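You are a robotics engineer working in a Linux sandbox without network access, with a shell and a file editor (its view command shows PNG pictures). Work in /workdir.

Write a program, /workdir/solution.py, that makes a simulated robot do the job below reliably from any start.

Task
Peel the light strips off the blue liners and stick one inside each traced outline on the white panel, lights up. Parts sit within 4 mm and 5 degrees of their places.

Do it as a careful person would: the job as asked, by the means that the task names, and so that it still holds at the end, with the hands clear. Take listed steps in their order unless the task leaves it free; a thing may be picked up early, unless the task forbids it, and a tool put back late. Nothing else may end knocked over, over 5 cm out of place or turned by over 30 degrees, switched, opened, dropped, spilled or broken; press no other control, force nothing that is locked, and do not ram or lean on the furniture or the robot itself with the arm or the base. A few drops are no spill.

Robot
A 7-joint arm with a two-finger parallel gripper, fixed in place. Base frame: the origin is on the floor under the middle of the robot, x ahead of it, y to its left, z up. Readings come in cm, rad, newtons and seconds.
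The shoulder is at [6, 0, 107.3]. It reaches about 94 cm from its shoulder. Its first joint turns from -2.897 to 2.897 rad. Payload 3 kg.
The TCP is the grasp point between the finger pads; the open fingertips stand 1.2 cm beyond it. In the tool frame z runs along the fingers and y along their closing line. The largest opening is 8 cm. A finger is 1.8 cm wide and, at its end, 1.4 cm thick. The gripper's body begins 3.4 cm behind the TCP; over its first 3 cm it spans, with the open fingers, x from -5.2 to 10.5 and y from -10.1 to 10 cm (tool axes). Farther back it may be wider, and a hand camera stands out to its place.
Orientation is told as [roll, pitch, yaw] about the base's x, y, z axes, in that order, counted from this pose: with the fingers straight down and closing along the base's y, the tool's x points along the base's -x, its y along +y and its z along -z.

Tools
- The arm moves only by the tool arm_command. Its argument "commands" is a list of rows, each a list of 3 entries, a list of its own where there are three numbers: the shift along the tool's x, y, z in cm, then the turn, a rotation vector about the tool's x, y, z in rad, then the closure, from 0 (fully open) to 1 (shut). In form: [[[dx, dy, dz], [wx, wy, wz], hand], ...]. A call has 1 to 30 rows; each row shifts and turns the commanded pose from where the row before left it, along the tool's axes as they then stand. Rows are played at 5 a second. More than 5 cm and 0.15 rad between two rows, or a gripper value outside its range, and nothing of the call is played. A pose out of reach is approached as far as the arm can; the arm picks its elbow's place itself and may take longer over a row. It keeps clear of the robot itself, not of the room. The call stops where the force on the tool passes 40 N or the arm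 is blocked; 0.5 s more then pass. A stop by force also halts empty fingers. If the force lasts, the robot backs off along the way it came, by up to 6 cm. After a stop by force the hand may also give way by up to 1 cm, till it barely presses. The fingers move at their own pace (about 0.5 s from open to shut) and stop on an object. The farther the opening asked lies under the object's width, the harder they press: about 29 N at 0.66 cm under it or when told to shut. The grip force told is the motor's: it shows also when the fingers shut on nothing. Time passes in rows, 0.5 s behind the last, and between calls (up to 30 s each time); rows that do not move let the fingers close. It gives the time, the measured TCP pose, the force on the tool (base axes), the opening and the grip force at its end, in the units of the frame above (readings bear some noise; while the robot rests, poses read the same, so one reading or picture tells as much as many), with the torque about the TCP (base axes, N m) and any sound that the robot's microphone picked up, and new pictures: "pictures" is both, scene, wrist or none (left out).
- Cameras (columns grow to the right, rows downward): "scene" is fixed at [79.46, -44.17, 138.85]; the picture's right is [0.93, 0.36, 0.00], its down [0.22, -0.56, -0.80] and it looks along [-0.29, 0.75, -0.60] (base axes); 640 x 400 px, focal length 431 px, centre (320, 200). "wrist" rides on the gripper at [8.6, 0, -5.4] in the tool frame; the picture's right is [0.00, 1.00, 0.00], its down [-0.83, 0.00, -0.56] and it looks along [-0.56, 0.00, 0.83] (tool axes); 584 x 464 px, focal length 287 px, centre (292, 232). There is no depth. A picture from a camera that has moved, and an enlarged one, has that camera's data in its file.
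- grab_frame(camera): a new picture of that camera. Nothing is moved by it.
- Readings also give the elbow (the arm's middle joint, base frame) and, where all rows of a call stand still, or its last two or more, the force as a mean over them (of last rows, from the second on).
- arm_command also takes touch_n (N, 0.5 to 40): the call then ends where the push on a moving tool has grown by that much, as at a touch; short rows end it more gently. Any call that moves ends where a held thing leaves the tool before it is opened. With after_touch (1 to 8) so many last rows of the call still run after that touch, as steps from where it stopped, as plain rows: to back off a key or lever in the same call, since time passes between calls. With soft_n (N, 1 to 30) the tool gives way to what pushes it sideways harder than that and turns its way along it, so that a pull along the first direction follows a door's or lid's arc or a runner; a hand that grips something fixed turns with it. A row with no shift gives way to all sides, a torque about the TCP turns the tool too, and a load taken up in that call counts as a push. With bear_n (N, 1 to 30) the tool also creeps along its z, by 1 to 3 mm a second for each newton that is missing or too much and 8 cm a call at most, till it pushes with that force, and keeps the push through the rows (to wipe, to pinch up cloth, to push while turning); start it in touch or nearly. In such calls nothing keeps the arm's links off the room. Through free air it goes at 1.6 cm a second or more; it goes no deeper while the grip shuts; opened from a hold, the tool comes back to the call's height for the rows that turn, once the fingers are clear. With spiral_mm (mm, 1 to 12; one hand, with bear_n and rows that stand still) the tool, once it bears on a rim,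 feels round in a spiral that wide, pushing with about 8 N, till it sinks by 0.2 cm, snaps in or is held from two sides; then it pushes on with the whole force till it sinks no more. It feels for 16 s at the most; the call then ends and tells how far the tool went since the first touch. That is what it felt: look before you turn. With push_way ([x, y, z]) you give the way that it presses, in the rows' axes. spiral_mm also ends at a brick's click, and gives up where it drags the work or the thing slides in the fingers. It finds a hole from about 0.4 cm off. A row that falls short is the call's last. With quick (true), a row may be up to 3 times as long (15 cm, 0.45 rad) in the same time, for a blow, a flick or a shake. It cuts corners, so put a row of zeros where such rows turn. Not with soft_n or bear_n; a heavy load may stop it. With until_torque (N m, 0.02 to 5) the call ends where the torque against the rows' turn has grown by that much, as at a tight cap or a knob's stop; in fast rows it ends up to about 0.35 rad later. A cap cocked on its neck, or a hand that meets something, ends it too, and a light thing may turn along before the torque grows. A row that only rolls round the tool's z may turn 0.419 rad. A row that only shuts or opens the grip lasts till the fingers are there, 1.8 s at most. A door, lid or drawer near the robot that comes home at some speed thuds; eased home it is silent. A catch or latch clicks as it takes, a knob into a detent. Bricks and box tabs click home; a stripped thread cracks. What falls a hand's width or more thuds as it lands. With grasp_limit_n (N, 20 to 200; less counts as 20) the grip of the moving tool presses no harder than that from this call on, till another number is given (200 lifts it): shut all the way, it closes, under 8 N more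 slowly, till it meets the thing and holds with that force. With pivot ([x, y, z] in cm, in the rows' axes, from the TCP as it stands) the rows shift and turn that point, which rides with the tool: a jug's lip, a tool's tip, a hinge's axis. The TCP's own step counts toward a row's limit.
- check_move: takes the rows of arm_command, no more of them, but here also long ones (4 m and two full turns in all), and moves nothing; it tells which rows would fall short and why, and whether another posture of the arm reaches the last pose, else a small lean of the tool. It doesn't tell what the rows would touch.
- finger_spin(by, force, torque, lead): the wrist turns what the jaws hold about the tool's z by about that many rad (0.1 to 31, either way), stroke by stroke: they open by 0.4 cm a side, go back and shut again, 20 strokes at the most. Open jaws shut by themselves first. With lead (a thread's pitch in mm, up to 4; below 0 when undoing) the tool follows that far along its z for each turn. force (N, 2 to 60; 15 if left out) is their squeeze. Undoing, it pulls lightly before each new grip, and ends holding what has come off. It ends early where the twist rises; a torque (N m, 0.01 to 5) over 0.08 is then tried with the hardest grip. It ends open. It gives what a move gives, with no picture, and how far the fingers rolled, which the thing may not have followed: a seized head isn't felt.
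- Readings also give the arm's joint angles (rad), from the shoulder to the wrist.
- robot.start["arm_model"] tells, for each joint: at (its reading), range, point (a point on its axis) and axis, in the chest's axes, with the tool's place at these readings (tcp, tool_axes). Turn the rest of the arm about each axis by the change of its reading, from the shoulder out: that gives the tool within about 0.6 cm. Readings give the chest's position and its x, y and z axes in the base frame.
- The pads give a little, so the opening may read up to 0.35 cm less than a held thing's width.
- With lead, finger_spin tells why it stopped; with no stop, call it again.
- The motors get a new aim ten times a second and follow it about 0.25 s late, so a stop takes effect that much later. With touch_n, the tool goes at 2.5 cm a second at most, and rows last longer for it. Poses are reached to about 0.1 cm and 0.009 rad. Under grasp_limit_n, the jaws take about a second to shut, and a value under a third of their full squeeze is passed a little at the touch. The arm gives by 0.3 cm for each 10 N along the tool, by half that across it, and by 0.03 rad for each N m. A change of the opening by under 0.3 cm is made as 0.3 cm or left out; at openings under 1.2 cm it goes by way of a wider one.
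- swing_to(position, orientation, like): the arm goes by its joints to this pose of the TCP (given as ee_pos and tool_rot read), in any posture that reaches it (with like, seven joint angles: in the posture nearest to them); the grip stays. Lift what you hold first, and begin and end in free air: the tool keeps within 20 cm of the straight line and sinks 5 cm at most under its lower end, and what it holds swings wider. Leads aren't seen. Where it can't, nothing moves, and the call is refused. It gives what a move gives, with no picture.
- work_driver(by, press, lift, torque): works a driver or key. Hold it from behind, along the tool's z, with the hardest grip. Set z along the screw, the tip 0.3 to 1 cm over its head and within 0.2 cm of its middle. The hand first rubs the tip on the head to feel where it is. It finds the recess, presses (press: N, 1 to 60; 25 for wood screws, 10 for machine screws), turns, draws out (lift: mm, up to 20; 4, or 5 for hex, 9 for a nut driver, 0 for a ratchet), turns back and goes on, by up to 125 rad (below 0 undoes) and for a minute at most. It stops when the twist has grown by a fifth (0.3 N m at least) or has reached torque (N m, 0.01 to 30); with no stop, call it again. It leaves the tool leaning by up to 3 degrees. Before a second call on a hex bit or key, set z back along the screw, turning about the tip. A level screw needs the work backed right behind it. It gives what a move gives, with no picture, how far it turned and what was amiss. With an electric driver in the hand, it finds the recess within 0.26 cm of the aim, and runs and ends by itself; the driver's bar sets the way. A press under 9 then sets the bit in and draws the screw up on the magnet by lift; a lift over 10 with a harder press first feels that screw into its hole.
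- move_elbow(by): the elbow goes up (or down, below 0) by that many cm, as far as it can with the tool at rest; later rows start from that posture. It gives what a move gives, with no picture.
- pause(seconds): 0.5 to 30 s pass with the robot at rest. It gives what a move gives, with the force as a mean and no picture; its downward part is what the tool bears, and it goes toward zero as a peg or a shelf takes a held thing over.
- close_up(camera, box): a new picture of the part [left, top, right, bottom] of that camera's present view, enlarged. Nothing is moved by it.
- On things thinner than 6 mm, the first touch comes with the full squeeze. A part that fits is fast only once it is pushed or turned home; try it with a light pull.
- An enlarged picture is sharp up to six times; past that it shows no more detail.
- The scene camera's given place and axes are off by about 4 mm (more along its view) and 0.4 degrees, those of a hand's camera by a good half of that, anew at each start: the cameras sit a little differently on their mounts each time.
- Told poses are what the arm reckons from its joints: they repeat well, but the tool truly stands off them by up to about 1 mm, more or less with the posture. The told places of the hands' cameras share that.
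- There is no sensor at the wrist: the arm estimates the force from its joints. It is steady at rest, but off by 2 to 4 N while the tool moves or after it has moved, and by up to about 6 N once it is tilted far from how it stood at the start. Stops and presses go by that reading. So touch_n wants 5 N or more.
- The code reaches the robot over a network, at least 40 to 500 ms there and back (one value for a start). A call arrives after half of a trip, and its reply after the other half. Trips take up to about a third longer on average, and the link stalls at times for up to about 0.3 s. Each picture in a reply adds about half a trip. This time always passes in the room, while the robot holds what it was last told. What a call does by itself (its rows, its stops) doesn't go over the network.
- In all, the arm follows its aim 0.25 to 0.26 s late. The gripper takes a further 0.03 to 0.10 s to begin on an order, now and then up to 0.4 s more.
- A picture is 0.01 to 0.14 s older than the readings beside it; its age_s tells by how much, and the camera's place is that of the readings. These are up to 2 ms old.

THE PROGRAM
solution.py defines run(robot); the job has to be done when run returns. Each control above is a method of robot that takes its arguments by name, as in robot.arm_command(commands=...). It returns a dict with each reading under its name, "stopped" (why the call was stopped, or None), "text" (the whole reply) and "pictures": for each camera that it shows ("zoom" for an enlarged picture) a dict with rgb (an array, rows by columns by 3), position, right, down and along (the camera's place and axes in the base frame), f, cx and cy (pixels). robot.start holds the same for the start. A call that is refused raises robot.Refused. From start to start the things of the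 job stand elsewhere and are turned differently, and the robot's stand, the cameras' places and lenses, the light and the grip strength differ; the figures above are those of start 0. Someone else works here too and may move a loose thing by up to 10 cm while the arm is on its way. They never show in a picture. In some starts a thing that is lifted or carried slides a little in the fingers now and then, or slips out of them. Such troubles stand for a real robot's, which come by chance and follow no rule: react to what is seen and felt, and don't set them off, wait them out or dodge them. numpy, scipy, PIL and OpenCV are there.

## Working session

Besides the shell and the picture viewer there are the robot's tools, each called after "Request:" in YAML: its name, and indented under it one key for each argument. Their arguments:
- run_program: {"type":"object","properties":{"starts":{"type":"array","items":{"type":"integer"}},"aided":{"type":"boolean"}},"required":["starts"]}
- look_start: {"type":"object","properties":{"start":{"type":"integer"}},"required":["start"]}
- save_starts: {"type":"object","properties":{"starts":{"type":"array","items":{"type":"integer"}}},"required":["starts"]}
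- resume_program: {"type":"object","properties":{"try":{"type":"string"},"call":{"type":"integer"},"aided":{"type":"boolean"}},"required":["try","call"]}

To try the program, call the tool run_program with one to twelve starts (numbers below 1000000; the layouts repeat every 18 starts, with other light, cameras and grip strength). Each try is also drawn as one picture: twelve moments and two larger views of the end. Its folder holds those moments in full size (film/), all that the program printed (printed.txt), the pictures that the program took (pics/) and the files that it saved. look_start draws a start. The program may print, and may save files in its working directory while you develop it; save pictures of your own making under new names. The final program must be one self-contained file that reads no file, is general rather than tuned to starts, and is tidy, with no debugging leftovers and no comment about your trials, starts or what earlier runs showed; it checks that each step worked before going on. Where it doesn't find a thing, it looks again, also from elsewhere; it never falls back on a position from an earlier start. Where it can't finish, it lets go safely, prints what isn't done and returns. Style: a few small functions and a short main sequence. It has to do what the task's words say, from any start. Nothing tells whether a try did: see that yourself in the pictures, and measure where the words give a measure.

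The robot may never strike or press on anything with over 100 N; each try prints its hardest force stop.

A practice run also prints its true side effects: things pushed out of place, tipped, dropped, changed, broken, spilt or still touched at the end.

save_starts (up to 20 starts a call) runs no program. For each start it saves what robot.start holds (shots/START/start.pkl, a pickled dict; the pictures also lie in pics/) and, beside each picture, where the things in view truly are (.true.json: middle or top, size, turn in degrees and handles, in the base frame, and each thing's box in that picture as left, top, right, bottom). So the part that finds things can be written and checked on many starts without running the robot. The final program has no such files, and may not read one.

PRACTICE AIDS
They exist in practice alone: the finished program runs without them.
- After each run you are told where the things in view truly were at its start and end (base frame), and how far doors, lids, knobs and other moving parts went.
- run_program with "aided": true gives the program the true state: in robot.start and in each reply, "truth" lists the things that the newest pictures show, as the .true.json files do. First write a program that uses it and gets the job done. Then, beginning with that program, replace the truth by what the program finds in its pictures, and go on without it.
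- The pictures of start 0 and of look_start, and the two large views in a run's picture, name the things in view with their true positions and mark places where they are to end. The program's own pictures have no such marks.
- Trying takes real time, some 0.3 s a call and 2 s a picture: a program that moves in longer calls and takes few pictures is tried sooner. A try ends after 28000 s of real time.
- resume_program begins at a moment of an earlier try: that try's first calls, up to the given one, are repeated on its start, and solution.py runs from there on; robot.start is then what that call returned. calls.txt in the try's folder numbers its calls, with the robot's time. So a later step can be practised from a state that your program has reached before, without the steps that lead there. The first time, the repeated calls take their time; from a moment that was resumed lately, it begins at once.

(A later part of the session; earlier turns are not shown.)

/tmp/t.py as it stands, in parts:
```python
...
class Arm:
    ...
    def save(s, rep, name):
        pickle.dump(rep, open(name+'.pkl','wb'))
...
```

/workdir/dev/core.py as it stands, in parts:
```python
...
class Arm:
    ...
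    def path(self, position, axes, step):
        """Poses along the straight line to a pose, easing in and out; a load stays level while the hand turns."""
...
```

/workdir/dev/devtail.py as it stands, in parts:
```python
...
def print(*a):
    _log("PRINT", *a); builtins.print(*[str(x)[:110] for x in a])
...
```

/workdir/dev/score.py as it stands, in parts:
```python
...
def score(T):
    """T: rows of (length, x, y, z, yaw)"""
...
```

View /workdir/runs/034_start5009/film.png

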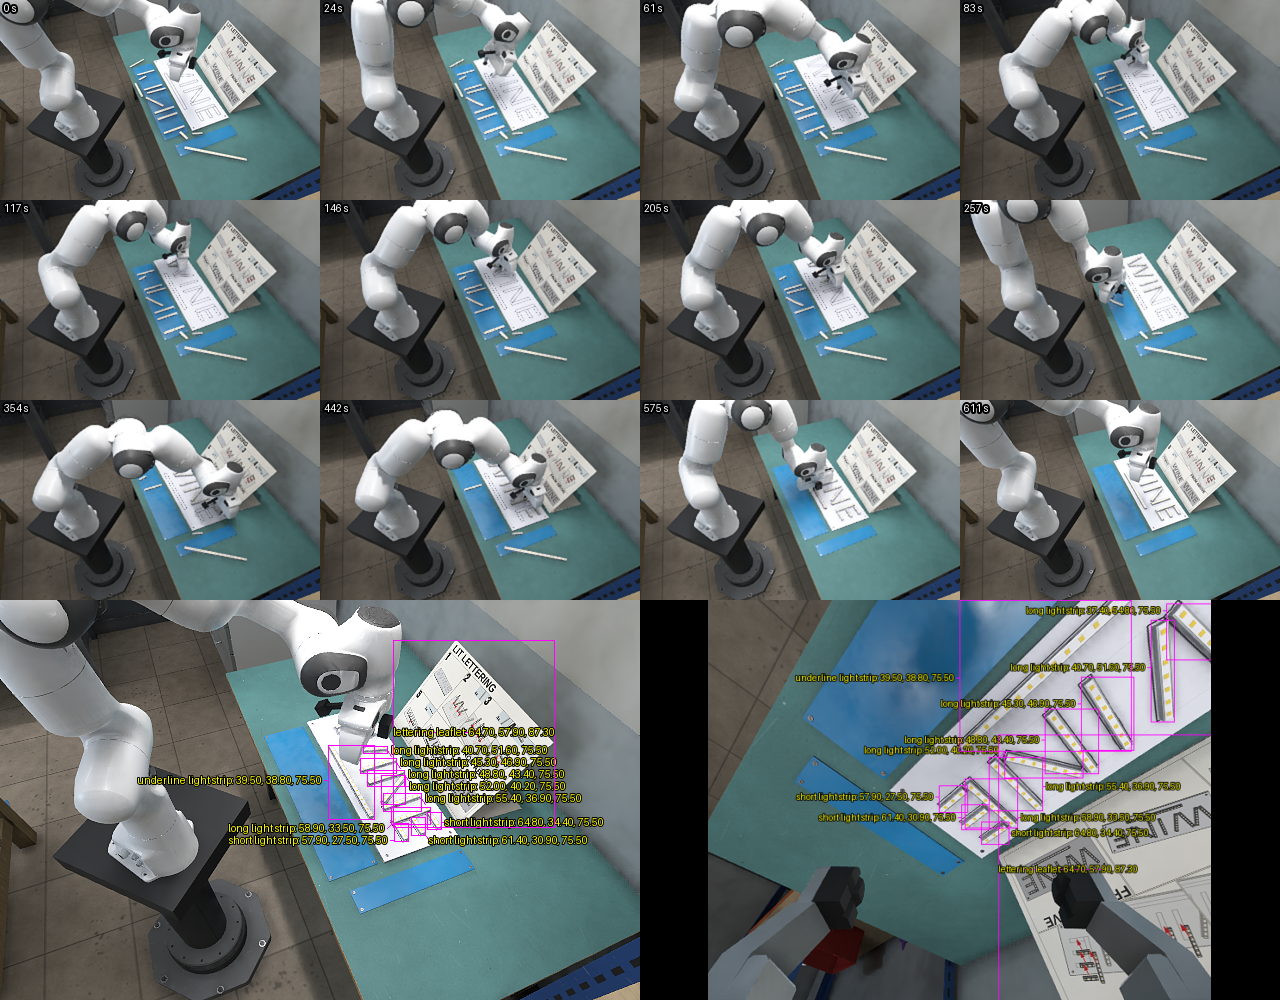

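```bash
cd /workdir/dev && cat > final_check/ends.py <<'EOF'
import sys; sys.path.insert(0,'/workdir/dev')
import numpy as np, score as S
E={
1001:"41.5 64.8 61;59.4 46.9 -135;69.4 36.9 -135;65.9 40.5 -135;48.0 58.3 -119;55.8 50.6 -135;62.7 43.8 77;51.2 55.1 29;44.7 61.5 29|75.4 38.0 -45;71.9 34.4 -45;68.5 31.0 -45|50.1 42.4 -45",
2003:"30.9 61.3 -119;37.4 54.8 61;34.2 58.0 29;52.0 40.2 77;40.8 51.6 30;45.3 46.9 45;55.2 36.9 -135;48.8 43.5 45;58.9 33.4 45|61.4 30.9 135;57.9 27.5 135;64.7 34.3 135|39.6 38.7 135",
3005:"41.5 57.8 61;59.4 39.9 45;48.0 51.3 61;51.3 48.0 29;44.8 54.4 29;62.8 36.7 -103;69.4 29.8 45;55.9 43.4 45;65.9 33.4 45|68.4 23.9 135;71.9 27.4 -45;75.5 30.9 135|50.1 35.2 -45",
4007:"41.5 64.9 61;59.4 47.0 -135;69.4 36.9 -135;65.8 40.4 -135;48.0 58.3 -119;55.8 50.5 -135;62.6 43.7 77;51.3 55.2 29;44.8 61.6 29|75.4 37.9 -45;71.9 34.5 -45;68.5 31.0 -45|50.1 42.3 -45",
5009:"37.4 54.8 61;52.0 40.2 77;40.7 51.6 29;45.3 46.9 45;55.4 36.9 -135;48.8 43.4 45;58.9 33.5 45|61.4 30.9 135;57.9 27.5 135;64.8 34.4 135|39.5 38.8 135",
6011:"41.5 57.8 61;59.4 39.8 45;48.0 51.2 61;51.2 48.0 29;44.7 54.5 29;62.6 36.5 -103;69.4 29.8 45;55.8 43.4 45;65.9 33.4 45|68.4 23.9 136;71.8 27.4 -45;75.3 30.8 135|50.1 35.3 -45",
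7013:"41.5 64.9 61;59.3 46.9 -135;69.4 37.0 -135;66.0 40.4 -135;47.9 58.3 -119;55.8 50.5 -135;62.7 43.7 77;51.2 55.1 29;44.8 61.6 29|75.4 37.9 -45;71.8 34.5 -45;68.4 30.9 -45|50.1 42.3 -45",
8015:"30.9 61.3 -119;37.4 54.8 61;34.2 58.1 29;48.9 43.5 45;40.7 51.6 29;45.3 47.0 45;55.3 36.9 -135;52.1 40.2 77;58.8 33.4 45|61.3 31.1 135;57.9 27.5 135;64.8 34.4 135|39.5 38.8 135",
9017:"41.5 57.8 62;59.4 39.9 45;48.0 51.3 61;51.3 48.0 29;44.8 54.5 29;62.7 36.7 -103;69.5 29.9 45;55.9 43.4 45;66.0 33.4 45|68.4 23.8 135;72.0 27.3 -45;75.5 30.9 135|50.2 35.3 -45",
10018:"69.4 44.0 45;72.9 40.5 45;45.0 68.5 61;51.6 62.0 61;66.1 47.4 77;63.0 50.5 45;48.2 65.1 29;54.7 58.6 29;59.4 54.1 45|71.9 34.6 135;78.9 41.5 -45;75.4 38.0 -45|53.6 45.9 135"}
full=list(S.PAT)
for k,v in E.items():
    T=[]
    for L,part in zip((11,5,28),v.split('|')):
        for s in part.split(';'):
            x,y,a=map(float,s.split()); T.append((L,x,y,75.5,a))
    S.PAT[:]=full if len(T)==13 else full[2:]
    print(k,k%18,S.score(T))
EOF
python3 final_check/ends.py
cd /workdir && python3 -c "
from PIL import Image, ImageDraw
import glob
ds=[f'runs/034_start{n}' for n in (5009,1001,2003,3005,4007,6011,7013,8015,9017,10018)]
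for k in range(2):
    sheet=Image.new('RGB',(3*584,5*290))
    for r,d in enumerate(ds[5*k:5*k+5]):
        ps=sorted(glob.glob(d+'/pics/*.png'))[-3:]
        for c,p in enumerate(ps[::-1]):
            im=Image.open(p).convert('RGB').crop((0,20,584,310))
            ImageDraw.Draw(im).text((4,4),d[14:],fill=(255,0,0))
            sheet.paste(im,(c*584,r*290))
    sheet.save(f'dev/final_check/sheet{k+3}.png')
"; tail -12 runs/034_start5009/calls.txt | cut -c1-200
```

```text
1001 11 OK  n=13 origin 5.5,65.4 bias [-0.02  0.  ] worst 0.13 cm (#4) 0.3 deg z [75.5]
2003 5 OK  n=13 origin 0.5,55.4 bias [0.02 0.01] worst 0.15 cm (#3) 0.9 deg z [75.5]
3005 17 OK  n=13 origin 10.5,60.4 bias [0.01 0.01] worst 0.17 cm (#6) 0.3 deg z [75.5]
4007 11 OK  n=13 origin 5.5,65.4 bias [-0.02  0.  ] worst 0.12 cm (#3) 0.3 deg z [75.5]
5009 5 OK  n=11 origin 0.5,55.4 bias [0.01 0.04] worst 0.14 cm (#6) 0.3 deg z [75.5]
6011 17 OK  n=13 origin 10.5,60.4 bias [-0.02 -0.05] worst 0.14 cm (#6) 1.0 deg z [75.5]
7013 11 OK  n=13 origin 5.5,65.4 bias [-0.02 -0.02] worst 0.13 cm (#10) 0.3 deg z [75.5]
8015 5 OK  n=13 origin 0.5,55.4 bias [-0.01  0.05] worst 0.20 cm (#10) 0.3 deg z [75.5]
9017 17 OK  n=13 origin 10.5,60.4 bias [0.02 0.04] worst 0.14 cm (#11) 1.1 deg z [75.5]
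10018 10 OK  n=13 origin 5.5,70.4 bias [-0.07  0.01] worst 0.19 cm (#6) 0.3 deg z [75.5]
393 593.0 s arm_command
394 597.5 s arm_command
395 598.8 s pause
396 599.2 s grab_frame
397 601.1 s arm_command
398 602.4 s pause
399 602.8 s grab_frame
400 604.7 s arm_command
401 606.1 s pause
402 606.5 s grab_frame
403 608.0 s arm_command
404 611.2 s arm_command
```

View /workdir/dev/final_check/sheet3.png

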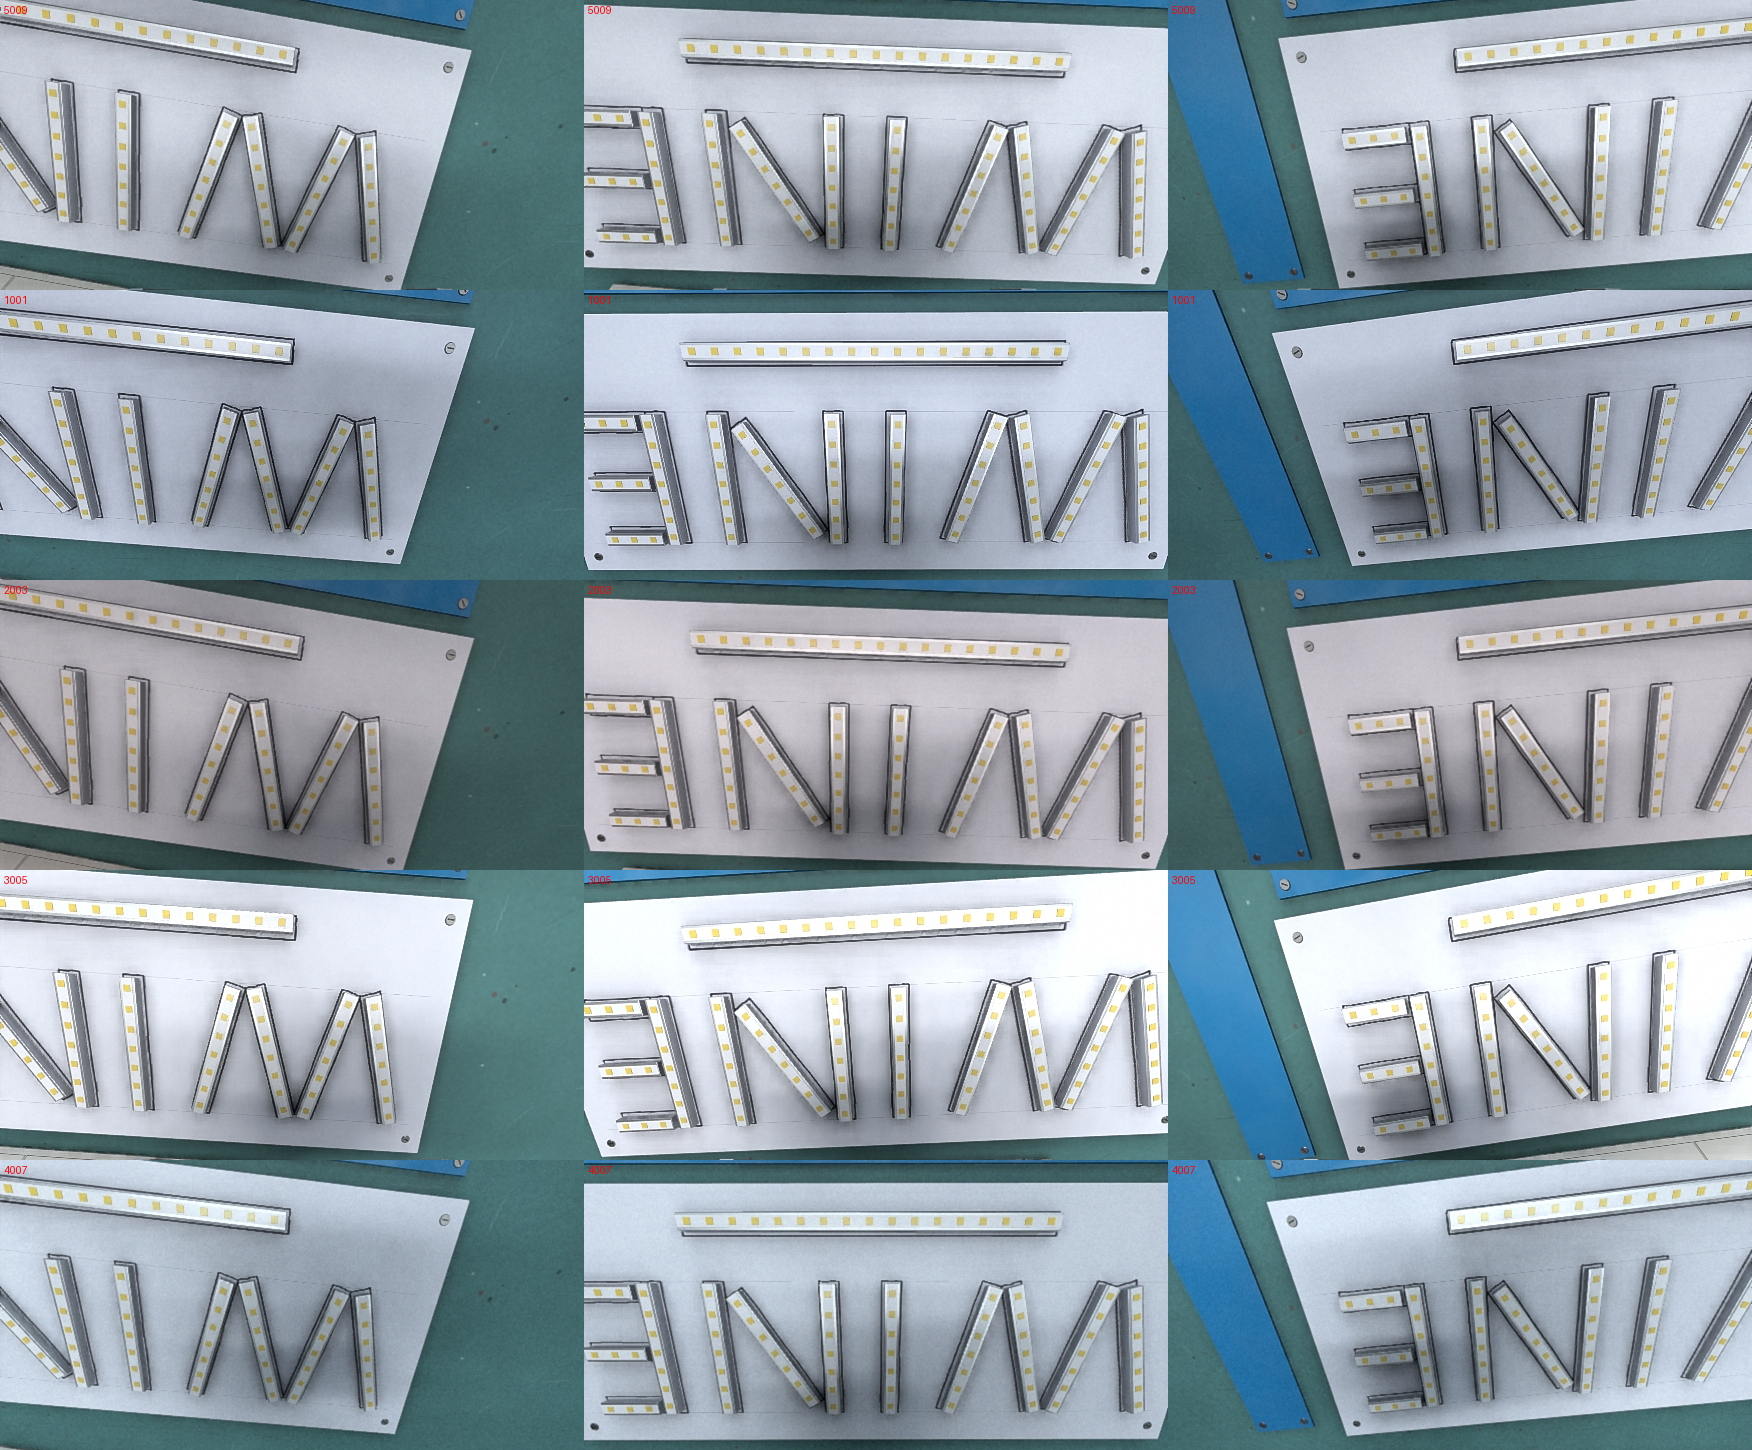

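View /workdir/dev/final_check/sheet4.png

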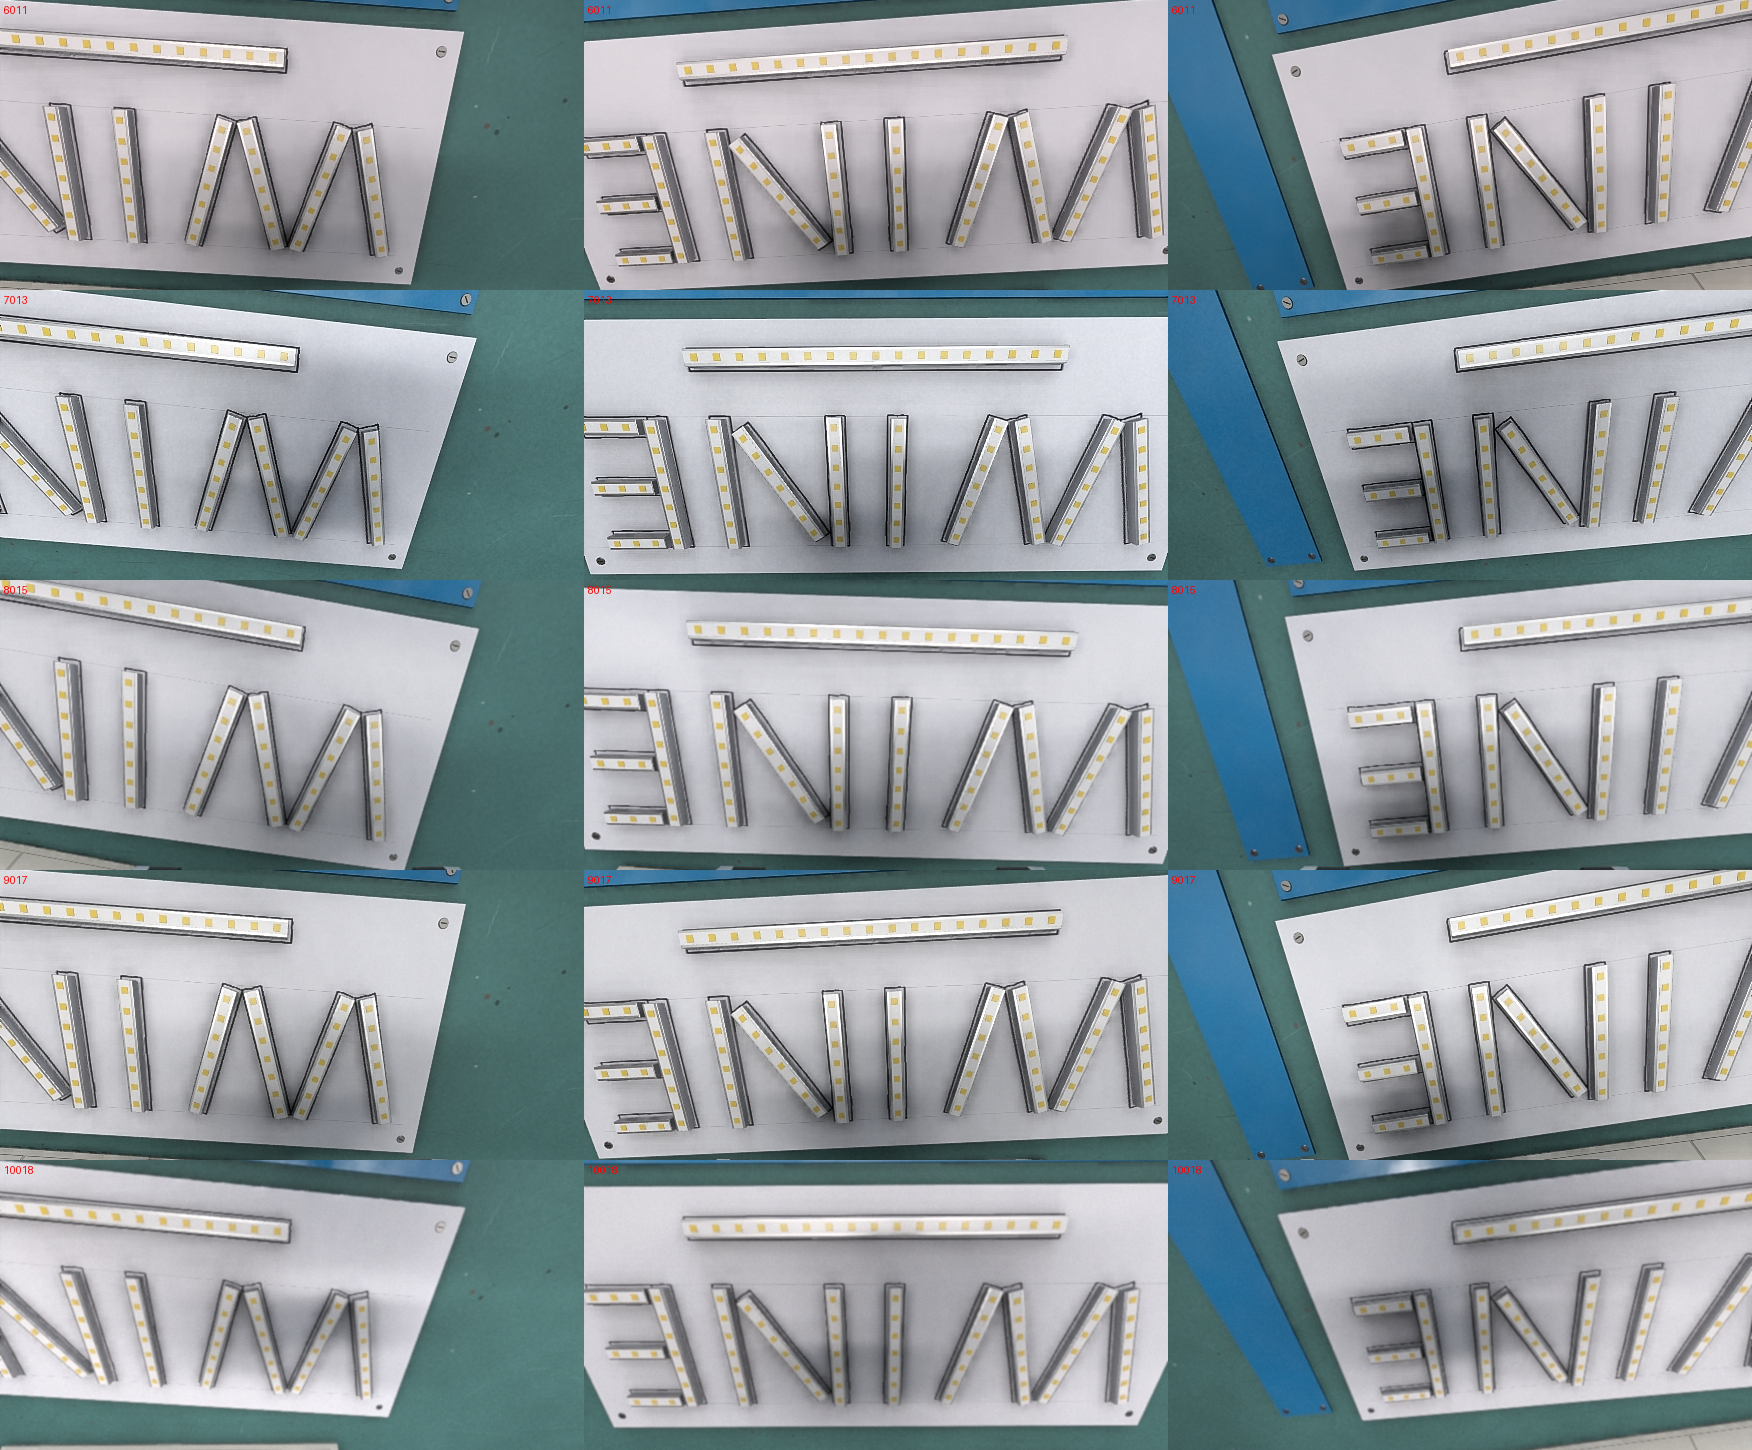

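```bash
cd /workdir && md5sum solution.py && echo drops: $(cat runs/03[234]_*/printed.txt | grep -c -E "left the tool|slipped out") in tries: $(grep -l -E "left the tool|slipped out" runs/03[234]_*/printed.txt | wc -l) && cat runs/03[234]_*/printed.txt | sed 's/row [0-9]*/row N/' | sort | uniq -c
```

```text
a9eb26f28e7bb6af71e2cedacf7aaebb  solution.py
drops: 12 in tries: 10
     28 13 of 13 outlines hold their strips.
      2 another strip lies in the way; looking again
     11 stopped in row N: the held thing left the tool; the commanded pose is now the measured one; looking again
      1 the strip has slipped out; looking again
      1 the strip's lights are not seen between the fingers; looking again
```

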